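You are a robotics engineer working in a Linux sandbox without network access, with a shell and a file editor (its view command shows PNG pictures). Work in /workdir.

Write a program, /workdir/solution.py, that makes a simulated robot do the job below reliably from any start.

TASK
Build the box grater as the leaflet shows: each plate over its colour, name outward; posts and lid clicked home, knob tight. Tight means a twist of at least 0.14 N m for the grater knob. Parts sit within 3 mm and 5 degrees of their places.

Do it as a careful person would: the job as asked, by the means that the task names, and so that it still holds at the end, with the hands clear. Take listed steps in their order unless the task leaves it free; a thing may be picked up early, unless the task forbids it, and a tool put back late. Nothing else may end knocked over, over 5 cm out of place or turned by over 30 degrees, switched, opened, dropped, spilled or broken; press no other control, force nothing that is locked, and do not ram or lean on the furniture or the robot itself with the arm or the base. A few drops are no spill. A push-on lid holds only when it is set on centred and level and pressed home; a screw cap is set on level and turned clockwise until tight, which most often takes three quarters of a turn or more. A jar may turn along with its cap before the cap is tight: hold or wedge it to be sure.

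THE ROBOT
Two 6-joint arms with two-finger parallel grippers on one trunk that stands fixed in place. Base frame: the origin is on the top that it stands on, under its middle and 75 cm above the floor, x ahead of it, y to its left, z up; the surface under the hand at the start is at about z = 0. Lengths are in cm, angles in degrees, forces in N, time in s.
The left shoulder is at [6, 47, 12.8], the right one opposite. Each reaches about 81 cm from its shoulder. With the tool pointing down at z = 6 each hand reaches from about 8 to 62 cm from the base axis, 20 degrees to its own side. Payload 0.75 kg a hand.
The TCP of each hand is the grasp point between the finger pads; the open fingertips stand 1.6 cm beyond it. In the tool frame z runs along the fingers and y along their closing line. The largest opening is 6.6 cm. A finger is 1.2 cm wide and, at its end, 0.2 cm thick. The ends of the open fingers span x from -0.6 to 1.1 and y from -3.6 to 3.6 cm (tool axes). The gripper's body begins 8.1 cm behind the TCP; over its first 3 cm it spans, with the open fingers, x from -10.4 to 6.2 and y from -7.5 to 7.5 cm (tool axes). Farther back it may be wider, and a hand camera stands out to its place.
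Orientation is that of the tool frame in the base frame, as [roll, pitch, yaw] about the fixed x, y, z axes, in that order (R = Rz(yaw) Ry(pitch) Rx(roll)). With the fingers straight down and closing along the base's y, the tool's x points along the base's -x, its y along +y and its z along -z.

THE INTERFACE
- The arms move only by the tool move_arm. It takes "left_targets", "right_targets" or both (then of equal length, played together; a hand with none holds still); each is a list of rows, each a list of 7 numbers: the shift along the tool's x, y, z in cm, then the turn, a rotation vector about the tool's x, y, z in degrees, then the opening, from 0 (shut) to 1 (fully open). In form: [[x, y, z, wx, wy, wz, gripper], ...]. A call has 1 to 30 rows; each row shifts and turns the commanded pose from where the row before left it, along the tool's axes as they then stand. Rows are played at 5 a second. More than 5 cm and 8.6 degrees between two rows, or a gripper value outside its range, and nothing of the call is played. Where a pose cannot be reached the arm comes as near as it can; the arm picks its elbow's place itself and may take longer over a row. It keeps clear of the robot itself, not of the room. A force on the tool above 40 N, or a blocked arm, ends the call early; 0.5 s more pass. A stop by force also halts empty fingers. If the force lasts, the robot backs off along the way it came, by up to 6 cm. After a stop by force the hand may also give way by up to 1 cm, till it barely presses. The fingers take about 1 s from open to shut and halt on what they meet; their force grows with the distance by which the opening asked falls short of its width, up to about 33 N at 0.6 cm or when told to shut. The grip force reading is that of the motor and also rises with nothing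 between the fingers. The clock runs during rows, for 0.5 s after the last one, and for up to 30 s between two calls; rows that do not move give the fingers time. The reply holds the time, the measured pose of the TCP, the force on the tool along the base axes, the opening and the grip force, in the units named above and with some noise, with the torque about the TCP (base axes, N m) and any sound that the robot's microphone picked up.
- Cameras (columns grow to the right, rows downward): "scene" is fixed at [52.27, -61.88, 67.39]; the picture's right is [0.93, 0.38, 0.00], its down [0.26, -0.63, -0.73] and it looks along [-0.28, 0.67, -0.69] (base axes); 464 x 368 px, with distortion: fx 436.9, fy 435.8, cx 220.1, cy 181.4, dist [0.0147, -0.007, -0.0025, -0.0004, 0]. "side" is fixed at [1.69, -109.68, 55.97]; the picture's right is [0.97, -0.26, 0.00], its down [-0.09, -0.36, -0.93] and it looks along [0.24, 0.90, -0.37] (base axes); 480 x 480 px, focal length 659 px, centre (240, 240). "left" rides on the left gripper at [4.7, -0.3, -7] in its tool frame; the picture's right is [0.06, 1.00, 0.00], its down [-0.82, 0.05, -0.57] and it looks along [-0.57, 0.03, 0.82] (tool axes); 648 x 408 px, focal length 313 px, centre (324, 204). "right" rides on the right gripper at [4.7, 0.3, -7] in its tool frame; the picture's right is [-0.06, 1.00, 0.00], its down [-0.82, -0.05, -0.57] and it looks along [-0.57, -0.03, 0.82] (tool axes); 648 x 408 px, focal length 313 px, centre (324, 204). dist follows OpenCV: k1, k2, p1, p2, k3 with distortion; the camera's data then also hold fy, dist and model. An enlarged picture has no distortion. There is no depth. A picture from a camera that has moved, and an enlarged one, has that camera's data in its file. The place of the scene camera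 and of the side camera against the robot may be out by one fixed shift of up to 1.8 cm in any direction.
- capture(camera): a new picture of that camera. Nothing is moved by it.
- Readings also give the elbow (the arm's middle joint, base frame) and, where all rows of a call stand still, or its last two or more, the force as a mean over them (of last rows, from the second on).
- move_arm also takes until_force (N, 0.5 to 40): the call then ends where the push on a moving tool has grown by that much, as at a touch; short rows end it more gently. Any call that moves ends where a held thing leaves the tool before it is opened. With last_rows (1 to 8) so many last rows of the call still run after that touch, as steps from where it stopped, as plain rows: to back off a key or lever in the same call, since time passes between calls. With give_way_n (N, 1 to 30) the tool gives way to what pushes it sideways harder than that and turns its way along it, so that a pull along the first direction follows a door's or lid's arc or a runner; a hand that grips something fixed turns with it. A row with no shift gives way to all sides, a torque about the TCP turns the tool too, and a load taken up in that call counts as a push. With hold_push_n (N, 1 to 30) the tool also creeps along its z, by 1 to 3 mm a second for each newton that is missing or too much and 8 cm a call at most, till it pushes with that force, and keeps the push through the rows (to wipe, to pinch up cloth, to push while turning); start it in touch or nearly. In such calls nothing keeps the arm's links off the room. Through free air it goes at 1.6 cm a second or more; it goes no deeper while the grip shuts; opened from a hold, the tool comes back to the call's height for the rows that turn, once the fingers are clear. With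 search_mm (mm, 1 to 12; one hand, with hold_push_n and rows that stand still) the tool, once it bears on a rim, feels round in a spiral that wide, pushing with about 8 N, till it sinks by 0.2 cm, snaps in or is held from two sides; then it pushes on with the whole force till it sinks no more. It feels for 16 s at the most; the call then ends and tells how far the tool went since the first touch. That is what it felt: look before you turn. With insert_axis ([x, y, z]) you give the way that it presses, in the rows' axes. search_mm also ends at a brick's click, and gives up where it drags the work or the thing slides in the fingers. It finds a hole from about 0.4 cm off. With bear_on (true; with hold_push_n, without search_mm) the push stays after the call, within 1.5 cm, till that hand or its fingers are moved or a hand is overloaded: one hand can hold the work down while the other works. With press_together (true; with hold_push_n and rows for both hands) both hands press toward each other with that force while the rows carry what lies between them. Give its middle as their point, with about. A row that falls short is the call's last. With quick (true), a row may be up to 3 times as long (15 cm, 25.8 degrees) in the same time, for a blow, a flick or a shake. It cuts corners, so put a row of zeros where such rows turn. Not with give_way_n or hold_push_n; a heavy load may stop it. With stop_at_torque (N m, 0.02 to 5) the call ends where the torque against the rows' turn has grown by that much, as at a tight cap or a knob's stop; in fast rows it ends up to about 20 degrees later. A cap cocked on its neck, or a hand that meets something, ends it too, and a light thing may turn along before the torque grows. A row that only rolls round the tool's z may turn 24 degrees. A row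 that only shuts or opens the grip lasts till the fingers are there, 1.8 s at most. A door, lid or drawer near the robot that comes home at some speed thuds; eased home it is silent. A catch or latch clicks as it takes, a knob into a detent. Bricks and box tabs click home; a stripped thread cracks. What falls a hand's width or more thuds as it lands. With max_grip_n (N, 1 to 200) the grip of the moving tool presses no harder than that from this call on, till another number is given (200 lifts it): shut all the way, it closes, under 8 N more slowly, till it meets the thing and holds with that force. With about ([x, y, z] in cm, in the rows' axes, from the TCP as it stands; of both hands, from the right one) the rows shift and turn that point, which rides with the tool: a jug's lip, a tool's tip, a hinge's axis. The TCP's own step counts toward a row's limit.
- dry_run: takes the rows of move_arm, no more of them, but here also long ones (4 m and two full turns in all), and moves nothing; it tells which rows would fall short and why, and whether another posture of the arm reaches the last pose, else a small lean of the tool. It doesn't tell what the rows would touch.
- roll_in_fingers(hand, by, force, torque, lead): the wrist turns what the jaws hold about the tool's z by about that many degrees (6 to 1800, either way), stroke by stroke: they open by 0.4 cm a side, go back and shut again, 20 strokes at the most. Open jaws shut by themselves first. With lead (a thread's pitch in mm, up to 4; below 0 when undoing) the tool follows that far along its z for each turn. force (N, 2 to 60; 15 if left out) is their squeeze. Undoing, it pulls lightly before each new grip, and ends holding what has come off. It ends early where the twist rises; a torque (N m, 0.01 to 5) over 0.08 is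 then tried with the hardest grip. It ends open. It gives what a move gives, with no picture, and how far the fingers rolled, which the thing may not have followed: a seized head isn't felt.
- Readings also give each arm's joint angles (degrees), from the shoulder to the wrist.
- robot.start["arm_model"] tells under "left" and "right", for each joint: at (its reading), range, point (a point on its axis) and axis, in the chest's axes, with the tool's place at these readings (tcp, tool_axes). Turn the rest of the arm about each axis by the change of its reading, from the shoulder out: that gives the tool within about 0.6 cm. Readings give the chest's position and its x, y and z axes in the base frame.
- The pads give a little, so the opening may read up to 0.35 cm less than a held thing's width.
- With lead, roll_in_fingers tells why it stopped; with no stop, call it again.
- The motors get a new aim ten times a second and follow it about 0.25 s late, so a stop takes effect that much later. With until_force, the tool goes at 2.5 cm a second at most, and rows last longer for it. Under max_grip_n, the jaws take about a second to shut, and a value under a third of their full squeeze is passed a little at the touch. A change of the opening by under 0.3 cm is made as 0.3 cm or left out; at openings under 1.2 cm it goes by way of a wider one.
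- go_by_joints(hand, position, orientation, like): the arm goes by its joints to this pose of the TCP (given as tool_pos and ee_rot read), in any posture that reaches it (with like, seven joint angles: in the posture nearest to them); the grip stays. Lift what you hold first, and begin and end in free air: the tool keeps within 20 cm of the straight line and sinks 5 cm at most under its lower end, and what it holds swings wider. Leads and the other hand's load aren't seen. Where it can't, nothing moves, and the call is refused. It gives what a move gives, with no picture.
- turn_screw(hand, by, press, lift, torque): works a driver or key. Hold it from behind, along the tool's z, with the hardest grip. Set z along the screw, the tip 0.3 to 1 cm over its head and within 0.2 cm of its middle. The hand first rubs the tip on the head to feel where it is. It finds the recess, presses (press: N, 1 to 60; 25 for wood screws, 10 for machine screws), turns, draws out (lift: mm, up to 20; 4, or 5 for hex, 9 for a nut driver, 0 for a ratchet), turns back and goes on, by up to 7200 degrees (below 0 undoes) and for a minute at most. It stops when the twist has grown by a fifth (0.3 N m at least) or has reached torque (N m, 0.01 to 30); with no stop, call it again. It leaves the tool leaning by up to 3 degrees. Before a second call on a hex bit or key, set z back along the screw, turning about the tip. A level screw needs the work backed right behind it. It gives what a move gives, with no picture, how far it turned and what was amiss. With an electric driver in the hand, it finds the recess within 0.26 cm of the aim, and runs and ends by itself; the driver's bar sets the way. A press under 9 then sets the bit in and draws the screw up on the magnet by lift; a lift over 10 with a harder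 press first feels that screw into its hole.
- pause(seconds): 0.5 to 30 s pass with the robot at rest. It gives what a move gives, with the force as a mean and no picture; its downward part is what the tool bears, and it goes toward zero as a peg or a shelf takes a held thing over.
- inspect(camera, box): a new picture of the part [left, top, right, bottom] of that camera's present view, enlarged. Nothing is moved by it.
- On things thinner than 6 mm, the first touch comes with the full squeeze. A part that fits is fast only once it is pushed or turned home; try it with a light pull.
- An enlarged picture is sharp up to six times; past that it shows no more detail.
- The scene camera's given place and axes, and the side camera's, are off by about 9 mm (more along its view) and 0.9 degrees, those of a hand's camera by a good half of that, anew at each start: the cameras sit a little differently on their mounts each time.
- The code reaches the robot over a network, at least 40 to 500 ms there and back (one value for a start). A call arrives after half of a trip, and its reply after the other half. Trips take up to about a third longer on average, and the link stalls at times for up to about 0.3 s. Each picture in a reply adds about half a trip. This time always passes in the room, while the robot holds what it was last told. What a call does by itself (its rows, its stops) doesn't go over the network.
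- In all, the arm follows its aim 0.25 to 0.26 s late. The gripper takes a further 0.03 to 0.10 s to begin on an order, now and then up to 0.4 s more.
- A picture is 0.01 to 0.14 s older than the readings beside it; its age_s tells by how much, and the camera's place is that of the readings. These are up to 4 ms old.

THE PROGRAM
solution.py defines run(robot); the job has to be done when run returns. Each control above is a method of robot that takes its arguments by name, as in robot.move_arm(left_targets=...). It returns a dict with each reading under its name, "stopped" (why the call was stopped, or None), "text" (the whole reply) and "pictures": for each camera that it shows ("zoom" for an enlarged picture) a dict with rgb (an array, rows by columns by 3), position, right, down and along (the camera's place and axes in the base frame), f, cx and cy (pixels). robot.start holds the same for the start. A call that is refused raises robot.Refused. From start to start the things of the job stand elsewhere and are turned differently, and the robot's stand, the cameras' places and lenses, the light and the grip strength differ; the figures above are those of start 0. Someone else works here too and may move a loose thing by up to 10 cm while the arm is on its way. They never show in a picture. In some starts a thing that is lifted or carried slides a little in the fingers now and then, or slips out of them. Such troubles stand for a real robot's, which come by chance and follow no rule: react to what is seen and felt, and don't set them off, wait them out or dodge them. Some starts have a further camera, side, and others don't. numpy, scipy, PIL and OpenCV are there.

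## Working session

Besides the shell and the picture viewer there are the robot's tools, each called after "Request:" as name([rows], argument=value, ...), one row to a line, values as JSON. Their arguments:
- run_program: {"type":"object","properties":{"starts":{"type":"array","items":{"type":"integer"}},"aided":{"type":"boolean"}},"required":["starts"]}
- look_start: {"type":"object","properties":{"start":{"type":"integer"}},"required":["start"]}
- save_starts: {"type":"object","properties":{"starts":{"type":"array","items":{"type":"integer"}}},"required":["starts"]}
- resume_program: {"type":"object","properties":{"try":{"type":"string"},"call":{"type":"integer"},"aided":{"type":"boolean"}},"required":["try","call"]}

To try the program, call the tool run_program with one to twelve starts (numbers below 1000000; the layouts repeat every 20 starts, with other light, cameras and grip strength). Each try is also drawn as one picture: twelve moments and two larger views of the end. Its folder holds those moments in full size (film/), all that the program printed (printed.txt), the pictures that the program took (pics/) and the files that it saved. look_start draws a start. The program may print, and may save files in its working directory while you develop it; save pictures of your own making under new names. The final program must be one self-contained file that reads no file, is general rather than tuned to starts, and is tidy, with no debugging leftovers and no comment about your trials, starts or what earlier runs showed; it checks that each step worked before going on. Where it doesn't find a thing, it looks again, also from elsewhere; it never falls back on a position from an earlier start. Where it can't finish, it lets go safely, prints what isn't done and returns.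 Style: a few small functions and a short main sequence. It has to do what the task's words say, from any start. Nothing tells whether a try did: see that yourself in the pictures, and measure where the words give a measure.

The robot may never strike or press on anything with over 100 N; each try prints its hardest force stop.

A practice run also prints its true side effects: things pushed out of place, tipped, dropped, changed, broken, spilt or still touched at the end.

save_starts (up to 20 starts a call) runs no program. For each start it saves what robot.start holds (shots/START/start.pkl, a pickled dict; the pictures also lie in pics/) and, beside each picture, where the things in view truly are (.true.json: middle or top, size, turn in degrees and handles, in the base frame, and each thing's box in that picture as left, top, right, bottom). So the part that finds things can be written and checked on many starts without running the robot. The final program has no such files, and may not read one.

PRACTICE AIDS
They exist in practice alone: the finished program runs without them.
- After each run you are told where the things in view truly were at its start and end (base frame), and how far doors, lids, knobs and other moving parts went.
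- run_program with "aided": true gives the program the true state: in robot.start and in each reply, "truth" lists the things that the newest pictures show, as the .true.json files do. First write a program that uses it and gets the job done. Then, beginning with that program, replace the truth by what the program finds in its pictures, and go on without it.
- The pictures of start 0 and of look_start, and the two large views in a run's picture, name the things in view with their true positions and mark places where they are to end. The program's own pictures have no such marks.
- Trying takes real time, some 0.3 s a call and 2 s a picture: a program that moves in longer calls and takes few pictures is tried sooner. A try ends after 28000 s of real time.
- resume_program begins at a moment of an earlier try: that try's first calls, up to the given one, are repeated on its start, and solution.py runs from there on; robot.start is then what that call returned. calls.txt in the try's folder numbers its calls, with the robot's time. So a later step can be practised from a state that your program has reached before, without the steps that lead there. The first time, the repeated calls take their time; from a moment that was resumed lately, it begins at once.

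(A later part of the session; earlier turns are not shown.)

```bash
cd /workdir; grep -A46 "STEP 4" runs/062_start131/log.txt | cut -c1-150; grep -A30 "DROP" runs/062_start123/log.txt | grep -v "fit watch" | cut -c1-150
```

```text
[51 126s] STEP 4 install post
[52 129s]  take post left z [ 0.03 -0.82 -0.57] x [-0.02  0.57 -0.82]
[55 136s]   fit confirm post [24] [-0.16 -0.06  0.02  1.43  0.02 -2.1 ] 1.0 63 at [45.18 17.    0.82]
[58 141s]   gap 1.71 grip 22.7
[62 151s]   fit measure post [25] [-0.23 -0.26 -0.   -0.46  0.08  0.14] 0.31 16 at [ 28.17 -17.78  10.09]
[62 151s]   fit measure post [25] [-0.3   1.53 -0.12  0.65  2.06 -0.25] 0.62 21 at [ 28.06 -16.01   9.85]
[62 151s]   fit measure post [25] [-0.38  0.05  0.06 -4.72  1.79 -0.31] 0.56 27 at [ 28.04 -18.85  10.42]
[62 151s]   fit measure post [25] [-0.17  2.98 -0.04  2.95  0.36 -0.17] 0.85 13 at [ 28.09 -13.17  10.68]
[62 151s]   fit measure post [25] [-0.41 -1.99 -0.15 -8.44  2.3  -0.28] 0.57 23 at [ 28.06 -21.92  12.01]
[62 151s]   fit measure post [25] [-0.26  2.76 -0.03  6.58  2.98 -0.1 ] 0.71 24 at [ 27.96 -12.24  11.77]
[62 151s]   held [ 0.96 -0.14 -2.52  0.31 17.95 -0.25]
[65 159s]   fit watch base [26] [ 0.04  0.12  0.01  0.05 -0.11  0.02] 0.96 67 at [ 32.41 -11.71   0.01]
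[67 165s]   fit watch base [27] [ 0.08  0.04  0.02  0.03 -0.05 -0.08] 0.93 74 at [ 32.45 -11.79   0.02]
[67 165s]   fit align post [26, 27] [ 0.19  0.64  0.42  5.08 -0.69  0.02] 0.67 58 at [ 28.14 -17.11   9.22]
[67 165s]   fit align post [26, 27] [ 0.73  0.95 -0.08  9.23 -1.91 -0.89] 0.61 74 at [ 28.69 -16.84   8.71]
[67 165s]   fit align post [26, 27] [ 0.06 -0.2  -0.86  2.68 -0.4   0.65] 0.54 78 at [ 28.06 -19.85   7.77]
[67 165s]   fit align post [26, 27] [-0.03  2.25  0.83 11.85 -0.12  0.41] 0.68 47 at [ 27.87 -14.26  10.81]
[67 165s]   fit align post [26, 27] [-0.12  0.28  0.61 -0.77  1.72 -2.28] 0.48 56 at [ 27.85 -20.42   8.9 ]
[67 165s]   fit align post [26, 27] [-0.09  0.15  0.79 -4.51  0.03  0.43] 0.73 37 at [ 27.79 -15.33  11.48]
[67 165s]   held [-1.09 -0.06 -0.37 -0.45 25.49 -0.05]
[68 170s] TROUBLE install post Trouble('the post is not over its place')
[75 188s]   fallen post [28, 29] [ 27.98 -16.28   9.4 ] -> [ 28.8  -17.93   4.29] z [ 0.   -1.   -0.01] 29.1 28.2
[79 223s]   fallen post [30, 31] [ 28.8  -17.93   4.29] -> [ 28.52 -17.65   3.92] z [ 0.   -1.   -0.01] 32.9 10.2
[79 223s]  take post right z [-0.04 -0.34 -0.94] x [-0.01  0.94 -0.34]
[82 241s]   fit confirm post [32] [-0.32 -0.02  0.11  0.41  1.55  3.44] 1.0 51 at [28.5  -9.76  4.3 ]
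[85 246s]   gap 1.71 grip 22.7
[86 249s]    ! ['stopped in row 8 (right hand): the held thing left the tool; the commanded pose is now the measured one']
[86 249s] TROUBLE install post Trouble('stopped in row 8 (right hand): the held thing left the tool; the commanded pose is now the measured one')
[93 265s]   fallen post [33, 34] [28.58 -9.79  8.  ] -> [ 28.86 -17.82   3.99] z [ 0. -1. -0.] 26.9 26.2
[97 299s]   fallen post [35, 36] [ 28.86 -17.82   3.99] -> [ 28.56 -19.61   3.49] z [-0.  1.  0.] 24.0 9.4
[97 299s]  take post right z [-0.71 -0.34 -0.62] x [ 0.26 -0.94  0.22]
[100 316s]   fit confirm post [37] [-0.25  0.56  0.24  0.94  0.    3.97] 0.95 73 at [ 28.01 -27.37   3.29]
[110 332s] TROUBLE install post Trouble('the fingers missed the post')
[116 349s]   fallen post [38, 39] [ 28.07 -19.37   3.39] -> [ 28.79 -18.44   4.32] z [-0.04  1.    0.01] 22.7 0.2
[120 357s]   fallen post [40, 41] [ 28.79 -18.44   4.32] -> [ 28.88 -17.62   3.99] z [ 0.04 -1.   -0.  ] 30.8 10.8
[120 357s]  take post right z [-0.01 -0.34 -0.94] x [-0.05  0.94 -0.34]
[123 375s]   fit confirm post [42] [-0.3  -0.02  0.04  0.26  1.75  2.45] 1.0 39 at [28.55 -9.66  4.3 ]
[128 383s]   gap 1.71 grip 22.6
[131 395s]   fit measure post [43] [-0.01 -0.05 -0.18  0.66 -0.47  0.12] 1.0 30 at [ 25.07 -14.3   27.51]
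[131 395s]   held [ 0.15 -0.16 -0.15  0.12 -0.47  0.66]
[131 395s]  take post left z [-0.38 -0.67  0.64] x [-0.33 -0.55 -0.77]
[135 406s]   fit confirm post [44] [ 1.13 -0.11 -0.07 -1.49 -2.47 -2.54] 0.94 62 at [ 25.22 -14.23  26.39]
[138 411s]   gap 1.71 grip 22.9
[143 423s]   fit measure post [45] [-0.03  0.02 -0.07  0.23 -0.27  0.  ] 1.0 33 at [ 27.99 -16.3    5.47]
[143 423s]   held [ 0.02  0.01  0.09  0.14  0.27 -0.18]
[146 430s]   fit watch base [46] [ 0.11  0.23 -0.    0.06 -0.03  1.91] 1.0 52 at [ 32.51 -11.48  -0.  ]
[148 436s]   fit watch base [47] [ 0.16  0.12  0.03 -0.02 -0.01  1.78] 1.0 56 at [ 32.57 -11.59   0.03]
[61 147s] DROP post [44.09 21.78  9.62 -0.65 -0.02 -0.71]
[64 151s] TROUBLE install post Trouble('dropped on purpose')
[68 160s]   fit measure post [25] [-0.01  0.28  0.    0.69  0.06 -0.01] 0.65 20 at [ 26.   -12.83   9.77]
[68 160s]   fit measure post [25] [-0.03  0.64  0.01  2.93  0.15 -0.05] 0.7 20 at [ 25.99 -12.46   9.74]
[68 160s]   fit measure post [25] [-0.03  1.82  0.02  6.34  0.13  0.08] 0.8 20 at [ 25.99 -13.58   9.67]
[68 160s]   fit measure post [25] [-0.15 -0.59 -0.04 -2.83  1.34 -0.18] 0.64 25 at [ 25.86 -11.44   9.75]
[68 160s]   fit measure post [25] [-0.    2.43  0.22  9.45 -0.19  0.02] 0.7 30 at [ 26.03 -15.17  10.09]
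[68 160s]   fit measure post [25] [ -0.17  -1.95  -0.03 -10.38   1.49  -0.25] 0.53 30 at [ 25.83 -10.48   9.72]
[68 160s]   held [ 0.81 -0.01 -0.34  0.07 -8.66 -0.11]
[73 174s]   fit align post [26, 27] [-0.23  1.1   0.4   2.31 -0.79  0.77] 0.7 71 at [ 25.72 -12.83   9.22]
[73 174s]   fit align post [26, 27] [-0.42  0.7   0.85 -2.65  1.8   2.19] 0.76 68 at [ 25.52 -13.18   9.7 ]
[73 174s]   fit align post [26, 27] [ 0.12  2.68  0.47 11.4  -0.77 -0.75] 0.71 82 at [ 26.09 -13.57   8.74]
[73 174s]   fit align post [26, 27] [-0.2   0.4  -1.32  6.24 -0.33  1.07] 0.82 104 at [ 25.78 -11.11   7.97]
[73 174s]   fit align post [26, 27] [ 0.18  3.21 -2.67  7.32 -1.2   1.06] 0.53 103 at [ 26.21 -17.35   6.14]
[73 174s]   fit align post [26, 27] [-0.2  -2.4  -2.18 -8.92 -0.12  0.54] 0.81 118 at [ 25.8 -10.9   7.1]
[73 174s]   held [ 1.4  -0.23  1.93 -0.52 21.08 -0.33]
[74 179s] TROUBLE install post Trouble('the post is not over its place')
[77 183s]   fit measure post [28] [ 0.2  -0.35  0.29 -1.15 -0.24 -0.13] 0.76 21 at [ 25.62 -12.3    7.28]
[77 183s]   fit measure post [28] [ 0.03 -0.6   0.22 -2.56  0.96 -0.75] 0.73 22 at [ 25.44 -12.55   7.22]
[77 183s]   fit measure post [28] [ 0.16  1.34 -0.04  5.39  0.06 -0.66] 0.76 21 at [ 25.54 -13.53   6.96]
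[77 183s]   fit measure post [28] [ 0.19 -1.84  0.97 -8.45 -0.23 -0.61] 0.62 21 at [ 25.65 -11.12   7.85]
[77 183s]   fit measure post [28] [ 0.29  3.18 -0.14 13.55 -0.55 -0.58] 0.63 27 at [ 25.62 -14.8    6.71]
[77 183s]   fit measure post [28] [ 0.1  -2.49 -0.15 -8.55  0.46 -0.64] 0.46 26 at [25.6  -8.55  7.11]
[77 183s]   held [-0.31  0.16 -0.08 -0.05 -1.15  0.27]
[82 196s]   fit align post [29, 30] [-0.39  1.51  0.07  7.46  1.76  0.05] 0.86 112 at [ 25.61 -10.92   6.28]
[82 196s]   fit align post [29, 30] [-0.41  1.57 -0.43  7.42  1.84 -0.13] 0.78 145 at [ 25.59 -10.89   5.78]
[82 196s]   fit align post [29, 30] [ 0.16  3.51 -0.1  17.53 -1.06  0.58] 0.64 164 at [ 26.14 -11.88   5.6 ]
```

```bash
cd /workdir; python3 dev/off.py 3 062_start123:25 26 27 28 29 30 2>&1 | tail -1; ls runs/062_start123/o02[5-9]* runs/062_start123/o030*; python3 - <<'E'
import cv2,numpy as np
r='/workdir/runs/062_start123/'
ims=[cv2.resize(cv2.imread(r+f'o{n:03d}_held.jpg'),(648,408)) for n in (25,26,27,28,29,30)]
cv2.imwrite('/workdir/dev/m1.png',np.vstack([np.hstack(ims[:3]),np.hstack(ims[3:])]))
E
```

```text
runs/062_start123/o025_held.jpg
runs/062_start123/o026_held.jpg
runs/062_start123/o026_watch_base.jpg
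runs/062_start123/o027_held.jpg
runs/062_start123/o027_watch_base.jpg
runs/062_start123/o028_held.jpg
runs/062_start123/o029_held.jpg
runs/062_start123/o029_watch_base.jpg
runs/062_start123/o030_held.jpg
runs/062_start123/o030_watch_base.jpg
```

View /workdir/dev/m1.png

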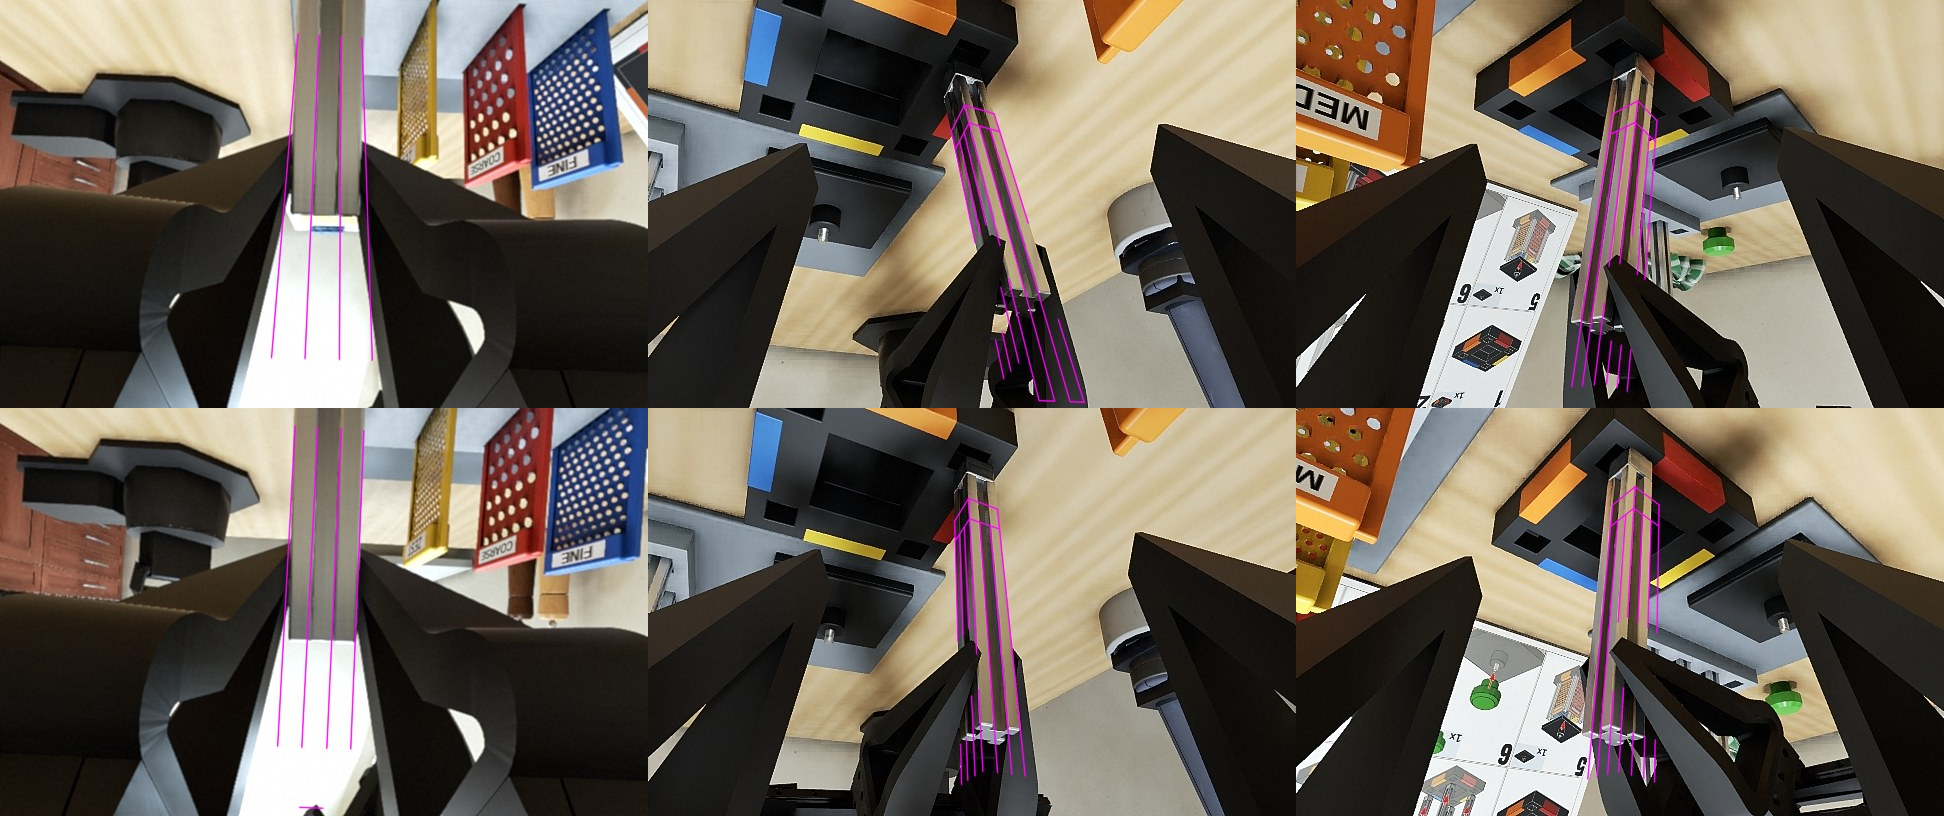

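```bash
cd /workdir && wc -l src/*.py && cat src/f_job.py
```

```text
  133 src/a_geometry.py
  159 src/b_parts.py
  197 src/c_vision.py
  301 src/d_arms.py
  200 src/e_find.py
  491 src/f_job.py
 1481 total
# ---------------------------------------------------------------- handling

def comfort(cell, arm, part, held, way):
    """How comfortably a hand that holds the part so takes it along the way, and with which of its symmetries."""
    solids, gap = cell.obstacles(part), min(6.6, part.grasps[0].width + 1.5)
    paths = [[T @ turn @ inv(held) for T in way] for turn in part.turns]
    ease, k = max((cell.ease(arm, [back(path[0], 2), *path], gap, solids), k) for k, path in enumerate(paths))
    return ease, part.turns[k]


def best_grasp(cell, part, at, holds, way=None):
    """The ease, the arm and the grasp that take the part at a pose, and along the way if one is given."""
    solids, choices = cell.obstacles(part), []
    for arm, (rank, grasp) in product(cell.arms, enumerate(holds)):
        T = at @ grasp.T
        ease = cell.ease(arm, [T, back(T, 5), lift(T, 3)], min(6.6, grasp.width + 2), solids)
        if ease > 0 and way:
            ease = min(ease, comfort(cell, arm, part, inv(grasp.T), way)[0])
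        choices.append((ease * (1 - .3 * rank / len(holds)) * .5 ** part.tried.count(id(grasp)), arm, grasp))
    return max(choices, key=first)


def take(cell, arm, part, grasp):
    """Looks once more from close by, and closes the fingers on the part."""
    arm.grip(grasp.width + 2.4)
    cell.travel(arm, back(part.T @ grasp.T, 5))
    confirm(cell, part, arm.snap())
    arm.line(back(part.T @ grasp.T, 2))
    arm.settle(part.T @ grasp.T, within=.18)
    arm.grip(0)
    if abs(arm.gap - grasp.width) > min(.5, .7 * grasp.width):
        lose(part, f'the fingers missed the {part.name}')
    arm.part, arm.width, part.held, part.T = part, arm.gap, inv(arm.T) @ part.T, None


def rise(cell, arm):
    """Lifts the held part straight up until it is clear of everything."""
    balls, solids = moved(arm.part.balls, arm.T @ arm.part.held), cell.obstacles()
    height = next((h for h in range(2, 20) if room(balls + [0, 0, h, 0], solids) > .5), 4)
    arm.line(lift(arm.T, height), .7)


def release(arm):
    part, arm.part = arm.part, None
    part.T = arm.T @ part.held
    arm.relax()
    arm.grip(arm.gap + 2.2)
    arm.line(back(arm.T, 5))


def set_down(cell, arm):
    """Lowers the held part onto the table where there is most room, and lets go."""
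    balls, clearance = arm.balls(arm.q), cell.gauge(arm)
    low = pose([*-arm.T[:2, 3], -.3 - (balls[:, 2] - balls[:, 3]).min()]) @ arm.T
    spots = [pose(spot) @ low for spot in lattice(range(16, 46, 3), range(-45, 46, 3), [0])]
    spots = [T for T in spots if min(arm.slack(arm.joints(lift(T, h))) for h in (0, 3)) > 0]
    T = max(spots, key=lambda T: clearance(arm.joints(lift(T, 3))), default=arm.T)
    cell.travel(arm, lift(T, 3))
    arm.line(T, .7)
    release(arm)


def held_fit(cell, arm, views, spread):
    """Fits the held part to the views; it may have slid or pivoted between the fingers."""
    def trial(pivot, slid):
        T, cov = arm.T @ pose(turn=[0, pivot, 0]) @ part.held, doubt(np.hypot(spread, slid), inv(part.held))
        seen = fit(part.shape, views, T, cov, cell.screens())
        return seen.count * (seen.share - .75) - 2 * np.any(slid) - abs(pivot) / 30, seen

    part = arm.part
    trials = [trial(0, 0)]
    if trials[0][1].share < .97:
        trials += [trial(pivot, [1, 0, 1, 1, 6, 1]) for pivot in (0, -15, 15, -30, 30)]
    seen = max(trials, key=first)[1]
    if seen.share < .55:
        raise Trouble(f'the {part.name} is not seen well')
    part.held = inv(arm.T) @ seen.T


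def measure(cell, arm):
    held_fit(cell, arm, [arm.snap()], [.25, .08, .25, .5, 2, .5])


def meeting(cell, giver, part, way):
    """Where the part can pass to the other hand: the giver's pose there, and the taker's grasp."""
    def elbow_room(grasp):
        near, far = (apart(load, moved(hand_balls(grasp.width + 2.4), back(grasp.T, d))) for d in (0, 5))
        return min(near + 1, 2 * far - 1.8) * .5 ** part.tried.count(id(grasp))

    taker, solids, best = giver.mate, cell.obstacles(), (0, None, None)
    load = moved(hand_balls(giver.gap), inv(part.held))
    holds = [(min(elbow_room(g), comfort(cell, taker, part, inv(g.T), way)[0]), g) for g in part.grasps]
    holds = holds if max(holds, key=first)[0] > 0 else [(elbow_room(g), g) for g in part.spares]
    points = lattice([30, 38], [-6, 6], [30])
    for point, azimuth, tilt, roll in product(points, (-30, 0, 30), (30, 60, 90), range(0, 360, 45)):
        T = hand(point, azimuth - 90 * giver.sign, tilt) @ spin(roll)
        given = cell.ease(giver, [T], giver.gap, solids)
        for ease, grasp in holds:
            if min(given, ease) > best[0]:
                G = T @ part.held @ grasp.T
                ease = min(given, ease, cell.ease(taker, [G, back(G, 5)], 6.6, solids))
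                best = (ease, T, grasp) if ease > best[0] else best
    return best[1:]


def hand_over(cell, giver, part, way):
    T, grasp = meeting(cell, giver, part, way)
    if grasp is None:
        raise Trouble(f'the {part.name} cannot be passed on')
    part.tried.append(id(grasp))
    cell.travel(giver, T)
    measure(cell, giver)
    part.T, giver.part = giver.T @ part.held, None
    try:
        take(cell, giver.mate, part, grasp)
    except Trouble:
        giver.part, part.T = part, None
        raise
    giver.grip(giver.gap + 2.2)
    giver.line(back(giver.T, 6))
    cell.park(giver)


def best_poke(cell, arms, points, tilts, shun=()):
    """The ease, the arm and the pose of the handiest way to set shut fingers on one of the points."""
    solids = cell.obstacles() + list(shun)
    poses = [(arm, hand(point, azimuth, tilt) @ pose(-FINGERTIP))
             for tilt, arm, point, azimuth in product(tilts, arms, points, range(0, 360, 20))]
    return max(((cell.ease(arm, [lift(T, 1), lift(T, 3)], .1, solids), arm, T) for arm, T in poses), key=first)


def hover(cell, arm, T):
    """Brings shut fingers just over a pose."""
    cell.park(arm.mate)
    arm.grip(0)
    cell.travel(arm, lift(T, 3))
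    arm.settle(lift(T, 1.2), within=.2)


def shove(cell, part):
    """Pushes a part that no hand can take toward where one can, with the fingertips set beside it."""
    middle, balls, solids = apply(part.T, part.middle), moved(part.balls, part.T), cell.obstacles(part)
    floor, choices = apply(part.T, part.shape.edges)[..., 2].min(), []
    for way in (apply(spin(a), [1, 0, 0]) for a in range(0, 360, 30)):
        behind = next(p for p in middle - np.outer(np.arange(1, 12, .4), way)
                      if room(np.array([[*p, 1.4]]), placed(part.shape.bulk, part.T)) > 0)
        ease, arm, T = best_poke(cell, cell.arms, [[*behind[:2], floor]], (0, 20, -20, 40, -40))
        if ease > 0 and all(room(moved(balls, pose(k * way)), solids) > room(balls, solids) - .8 for k in (2, 4, 6)):
            gain = best_grasp(cell, part, pose(6 * way) @ part.T, part.grasps + part.spares)[0]
            choices.append((gain - norm(middle + 6 * way - TABLE.mean(0)) / 30, arm, T, way))
    if choices:
        _, arm, T, way = max(choices, key=first)
        hover(cell, arm, T)
        part.last, part.T = pose(6 * way) @ part.T, None
        arm.guide([(T, 2 * DOWN, 3), (pose(7.5 * way) @ T, 2 * DOWN + 2 * way, 15)], FINGERTIP)
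        arm.line(lift(pose(-way) @ arm.T, 4))
        raise Trouble(f'the {part.name} has been pushed into the open')
    lose(part, f'no hand can take the {part.name}')


def choose(cell, part, way):
    """An arm and a grasp that can take the part along the way, else any that can lift it."""
    for holds, path in (part.grasps, way), (part.spares + part.grasps, None):
        ease, arm, grasp = best_grasp(cell, part, part.T, holds, path)
        if ease > 0:
            part.tried.append(id(grasp))
            return arm, grasp
    if cell.leaflet.T is None and find_leaflet(cell):
        return choose(cell, part, way)
    shove(cell, part)


def fetch(cell, part, way):
    """Gets the part into a hand that can take it along the way, and returns that arm."""
    if part.T is not None:
        arm, grasp = choose(cell, part, way)
        cell.park(arm.mate)
        take(cell, arm, part, grasp)
        part.tried.clear()
        rise(cell, arm)
    for _ in range(3):
        arm = next(arm for arm in cell.arms if arm.part is part)
        if abs(arm.width - part.grasps[0].width) < .5 and comfort(cell, arm, part, part.held, way)[0] > -.3:
            return arm
        hand_over(cell, arm, part, way)
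    raise Trouble(f'no hand can put the {part.name} in')


def watch(cell, arm, points, azimuth, tilt, distance):
    """A view of points on the grater, and the grater's pose in it."""
    view = cell.look(arm, points, azimuth, tilt, distance, cell.grater)
    load = placed(arm.mate.part.shape.solids, arm.mate.T @ arm.mate.part.held) if arm.mate.part else []
    seen = fit(cell.grater.shape, [view], cell.grater.T, doubt([.3, .3, .1, .3, .3, 1.5]), load)
    if seen.share < .55:
        lose(cell.grater, 'the base is not where it was')
    return view, seen.T


def align(cell, arm, mouth, site):
    """The other hand's camera measures where the grater stands and how the held part hangs over it."""
    grater = cell.grater
    sights = [watch(cell, arm.mate, apply(grater.T @ mouth, site.points), azimuth, site.tilt, site.distance)
              for azimuth in {'left': (60, 130), 'right': (300, 215)}[arm.mate.side]]
    grater.T = flat(sights[0][1])
    for view, T in sights:
        view.C = grater.T @ inv(T) @ view.C
    held_fit(cell, arm, [view for view, _ in sights], [.3, .18, .3, .7, 2.5, .7])
    cell.park(arm.mate)


# ---------------------------------------------------------------- joining

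def sunk(arm, mouth):
    return mouth[2, 3] - (arm.T @ arm.part.held)[2, 3]


def push(arm, steps):
    """Guides the held part through poses, each with a force and a count of rows."""
    arm.guide([(T @ inv(arm.part.held), force, rows) for T, force, rows in steps], arm.part.held[:3, 3])


def tap(arm, mouth, depth, need):
    """Lowers the held part level into its mouth, lightly, so that it stays on the rim if it is off."""
    for _ in range(3):
        arm.settle(lift(mouth, .3) @ inv(arm.part.held), arm.part.held[:3, 3], (.08, .08, .27))
        push(arm, [(lift(mouth, -.1), ZERO, 1), (lift(mouth, -depth), ZERO, 1)])
        if sunk(arm, mouth) > need:
            return
        arm.line(lift(mouth, .6) @ inv(arm.part.held))
    raise Trouble(f'the {arm.part.name} does not go in')


def press(arm, T, tip):
    """Presses down at the tip, harder step by step, until the click is heard."""
    with suppress(Trouble):
        for force in (10, 16, 21, 25, 29):
            if 'snap' not in arm.sounds:
                arm.guide([(T, force * DOWN, 3)], tip)


def enter_post(cell, arm, mouth):
    """Dips the leaning post's low corner into the socket, draws it to that side and rights it."""
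    def leaning(corner, gap, z, angle):
        at = mouth @ pose(corner * (.95 - gap) + [0, 0, z], np.cross(corner, DOWN) * angle)
        return at @ pose(-.9 * corner) @ inv(held)

    held, solids = arm.part.held, cell.obstacles()
    corner = max(lattice([-1, 1], [-1, 1], [0]),
                 key=lambda c: cell.ease(arm, [leaning(c, 0, z, 12) for z in (-.8, 1)], 1.8, solids))
    tip, side = apply(held, .9 * corner), mouth[:3, :3] @ corner
    arm.settle(leaning(corner, .3, .35, 11), tip, (.15, .15, .3))
    arm.guide([(leaning(corner, .3, -.3, 11), 1.5 * DOWN, 4),
               (leaning(corner, -.08, -.45, 11), .7 * side + DOWN, 5),
               (leaning(corner, 0, -.7, 3), .3 * side + 1.5 * DOWN, 5),
               (leaning(corner, .05, -1.2, 0), 3 * DOWN, 4)], tip)
    if sunk(arm, mouth) < .7:
        raise Trouble('the post does not go in')
    press(arm, lift(mouth, -1.7) @ inv(held), held[:3, 3])


def enter_plate(cell, arm, mouth):
    tap(arm, mouth, .8, .5)
    for depth, force, rows in (2.5, 0, 4), (7, 0, 6), (13, 0, 8), (14.6, 2, 4):
        push(arm, [(lift(mouth, -depth), force * DOWN, rows)])
        if sunk(arm, mouth) < depth - .8:
            raise Trouble('the plate sticks')


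def enter_lid(cell, arm, mouth):
    tap(arm, mouth, .8, .35)
    press(arm, lift(mouth, -.9) @ inv(arm.part.held), arm.part.held[:3, 3])


def enter_knob(cell, arm, mouth):
    tap(arm, mouth, .7, .22)
    push(arm, [(lift(mouth, -.8), 4 * DOWN, 2)])


def press_on(cell, top):
    _, arm, T = best_poke(cell, cell.arms, apply(cell.grater.T, [top]), (0, 20))
    hover(cell, arm, T)
    cell.sounds.discard('snap')
    press(arm, T, FINGERTIP)
    arm.line(lift(T, 4))


def click_home(cell, part, top):
    """Where the part slid in the fingers before it clicked, presses on its top."""
    if 'snap' not in cell.sounds:
        press_on(cell, top)
    if 'snap' not in cell.sounds:
        raise Trouble(f'the {part.name} does not click')


def twist_knob(cell, arm, knob):
    """One stroke on the knob; whether it came tight."""
    arm.roll(-168, 23)
    confirm(cell, knob, arm.snap(), [.3, .3, .1, .3, .3, .01])
    arm.settle(arm.tool(np.r_[arm.joints(hand(knob.T[:3, 3] + [0, 0, 3], 180, 0))[:5], -168]))
    arm.grip(0)
    if abs(arm.gap - 4.7) > .4:
        lose(knob, 'the fingers missed the knob')
    arm.guide([(arm.T, 6 * DOWN, 2)])
    twists = []
    try:
        arm.roll(168, 12, stop_at_torque=.25)
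    except Trouble:
        arm.guide([(arm.T, 6 * DOWN, 2)])
        while len(twists) < 8 and arm.aim[5] < 168 and sum(twist > .5 for twist in twists) < 2:
            arm.roll(arm.aim[5] + 3, 3)
            twists.append(arm.twist)
    arm.relax()
    arm.grip(6.6)
    return sum(twist > .5 for twist in twists) > 1


def tighten(cell, knob, top):
    """The left hand holds the lid down, clear of the right one, which screws the knob on."""
    arm, spots = cell.right, [apply(cell.grater.T @ spin(a), [4.5, 0, 17.95]) for a in SQUARE]
    sweep = placed([drum(4, 22.5, 31), drum(7, 27, 31), drum(12, 31, 60)], cell.grater.T)
    _, holder, T = best_poke(cell, [cell.left], spots, (70, -70, 62, -62), sweep)
    hover(cell, holder, T)
    holder.guide([(T, 4 * DOWN, 3), (T, 16 * DOWN, 4)], FINGERTIP)
    arm.jaw = 1.0
    cell.travel(arm, hand(knob.T[:3, 3] + [0, 0, 7], 235, 0))
    tight = any(twist_knob(cell, arm, knob) for _ in range(10))
    arm.line(lift(arm.T, 4))
    holder.line(lift(back(T, 2), 2))
    confirm(cell, knob, arm.snap(), [.3, .3, .1, .3, .3, .01])
    if not tight or knob.T[2, 3] + 3.8 > top[2] + .35:
        raise Trouble('the knob does not come tight')


# How a part goes in and is made fast, how deep its seat lies under its mouth, and how the other hand looks at that.
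Site = namedtuple('Site', 'enter fasten depth points tilt distance')
POST_SITE = Site(enter_post, click_home, 1.6, np.vstack([lattice([-1, 1], [-1, 1], [-1, 3]), [0, 0, 18]]), 25, 23)
PLATE_SITE = Site(enter_plate, None, 14.4, lattice([-1, 1], [-5, 5], [-2, 6]), 45, 22)
LID_SITE = Site(enter_lid, click_home, .75, lattice([-6, 6], [-6, 6], [-5, 3]), 30, 25)
KNOB_SITE = Site(enter_knob, tighten, 1.15, lattice([-4, 4], [-4, 4], [-3, 4]), 45, 18)


def press_again(cell):
    """Where a catch was heard to pop open, presses on all that stands out on top of the grater."""
    for top in cell.tops if 'pop' in cell.sounds else ():
        press_on(cell, top)
    cell.sounds.discard('pop')


def seated(part, T):
    """Whether the part is at that pose, or seems to have sunk below it."""
    off = apply(part.T, part.middle) - apply(T, part.middle)
    return norm(off[:2]) < 1.5 and off[2] < 1.5 and part.T[2, 2] > .98


def astray(arm, T):
    """How far the held part is from a pose; five degrees count as a centimetre."""
    return norm(unpose(inv(T) @ arm.T @ arm.part.held) / [1, 1, 1, 5, 5, 5])


def insert(cell, part, seat, site):
    grater = cell.grater
    way = [lift(grater.T @ seat, h) for h in (0, site.depth / 2, site.depth + 3)]
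    arm = fetch(cell, part, way)
    mouth = lift(seat, site.depth) @ comfort(cell, arm, part, part.held, way)[1]
    if astray(arm, grater.T @ mouth) > 4:
        cell.park(arm.mate)
        cell.travel(arm, lift(grater.T @ mouth, 3) @ inv(part.held))
    measure(cell, arm)
    arm.line(lift(grater.T @ mouth, 1) @ inv(part.held))
    align(cell, arm, mouth, site)
    if astray(arm, lift(grater.T @ mouth, 1)) > 1.3:
        raise Trouble(f'the {part.name} is not over its place')
    cell.sounds.discard('snap')
    site.enter(cell, arm, grater.T @ mouth)
    release(arm)
    confirm(cell, part, arm.snap())


def install(cell, part, seat, site):
    """Puts the part into its seat on the grater, sees that it is there, and makes it fast."""
    if part.T is None and all(arm.part is not part for arm in cell.arms):
        home = cell.grater.T @ seat
        part.last = home if norm(part.last[:2, 3] - home[:2, 3]) < 1.5 else part.last
        find_again(cell, part)
    if part.T is None or not seated(part, cell.grater.T @ seat):
        insert(cell, part, seat, site)
    if not seated(part, cell.grater.T @ seat):
        raise Trouble(f'the {part.name} is not in its place')
    top = apply(seat, [0, 0, part.shape.edges[..., 2].max()])
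    if site.fasten:
        site.fasten(cell, part, top)
        cell.tops = [other for other in cell.tops if other[2] > top[2] - 1] + [top]
    cell.parts.remove(part)
    cell.grater.shape = cell.grater.shape.plus(part.shape, seat)


# ---------------------------------------------------------------- the job

TRIES = 10
POST_SEATS = [pose([x, y, 1.4]) for y, x in product((-4.5, 4.5), repeat=2)]
PLATE_SEATS = {colour: spin(90 * SIDES.index(colour)) @ pose([4.5, 0, 3])
               for colour in ('blue', 'orange', 'yellow', 'red')}


def handiness(arm, B):
    """How well, in degrees of the joints, the arm reaches the plates' grooves and the knob on a base that stands so."""
    holds = [grasp.T for grasp in new_plate('red').grasps]
    tasks = [[[lift(B @ seat @ T, h) for h in (0, 17.4)] for T in holds] for seat in PLATE_SEATS.values()]
    tasks.append([[hand(B[:3, 3] + [0, 0, z], 235, 0) for z in (22.5, 28)]])
    return min(max(min(arm.slack(arm.joints(T)) for T in way) for way in ways) for ways in tasks)


def place_base(cell):
    """Slides and turns the base a little, if the arm could not reach all its sides."""
    base, arm, solids = cell.grater, cell.right, cell.obstacles(cell.grater)
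    places = [(pose([x, y, 0]) @ base.T @ spin(a), np.hypot(x, y) + a / 8)
              for x, y, a in product(range(-3, 4), np.arange(0, -3.1, -.5), range(0, 29, 7)) if np.hypot(x, y) < 4]
    if handiness(arm, base.T) > 4:
        return
    goal = max((p for p in places if not p[1] or room(moved(base.balls, p[0]), cell.boards) > -.6),
               key=lambda p: min(8, handiness(arm, p[0])) - .3 * p[1])[0]
    way = base.T, lift(base.T, 5), goal
    grasp = max(base.grasps, key=lambda g: cell.ease(arm, [B @ g.T for B in way], 6, solids))
    cell.park(arm.mate)
    take(cell, arm, base, grasp)
    arm.line(lift(goal, .1) @ inv(base.held), .5)
    arm.settle(goal @ inv(base.held), base.held[:3, 3], .3)
    release(arm)
    base.last, base.T = flat(base.T), None
    find_base_again(cell)


def clear_hands(cell):
    """After trouble: notes what has been lost and gets the hands into the open."""
    for arm in cell.arms:
        part = arm.part
        if part and arm.gap < .6 * arm.width:
            part.last, arm.part = flat(arm.T @ part.held), None
        if arm.part is cell.grater:
            release(arm)
        elif arm.part:
            rise(cell, arm)
        elif cell.gauge(arm)(arm.q) < 1 or arm.jaw == 0:
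            arm.grip(max(arm.gap + 2, 4))
            arm.line(back(arm.T, 5))


def recover(cell):
    clear_hands(cell)
    if cell.grater.T is None and cell.boards:
        find_base_again(cell)


def attempt(cell, step, *args):
    """Does a step, going on from wherever a trouble left it."""
    for k in range(TRIES):
        try:
            if k:
                recover(cell)
            return step(cell, *args)
        except (Trouble, cell.left.robot.Refused) as trouble:
            reason = trouble
    raise Trouble(reason)


def build(cell):
    attempt(cell, find_base)
    posts, plates, lid, knob = attempt(cell, survey)
    attempt(cell, place_base)
    steps = ([(post, seat, POST_SITE) for post, seat in zip(posts, POST_SEATS)]
             + [(plates[colour], seat, PLATE_SITE) for colour, seat in PLATE_SEATS.items()]
             + [(lid, pose([0, 0, 16.65]), LID_SITE), (knob, pose([0, 0, 19.8]), KNOB_SITE)])
    for step in steps:
        attempt(cell, install, *step)
        attempt(cell, press_again)


def run(robot):
    cell = Cell(robot)
    try:
        build(cell)
        print('The grater is built.')
    except Trouble as trouble:
        print(f'Stopped: {trouble}. Not done:', ', '.join(part.name for part in cell.parts[1:]) or 'everything')
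        with suppress(Trouble, robot.Refused):
            clear_hands(cell)
    for arm in cell.arms:
        with suppress(Trouble, robot.Refused):
            if arm.part:
                set_down(cell, arm)
            cell.park(arm)
```

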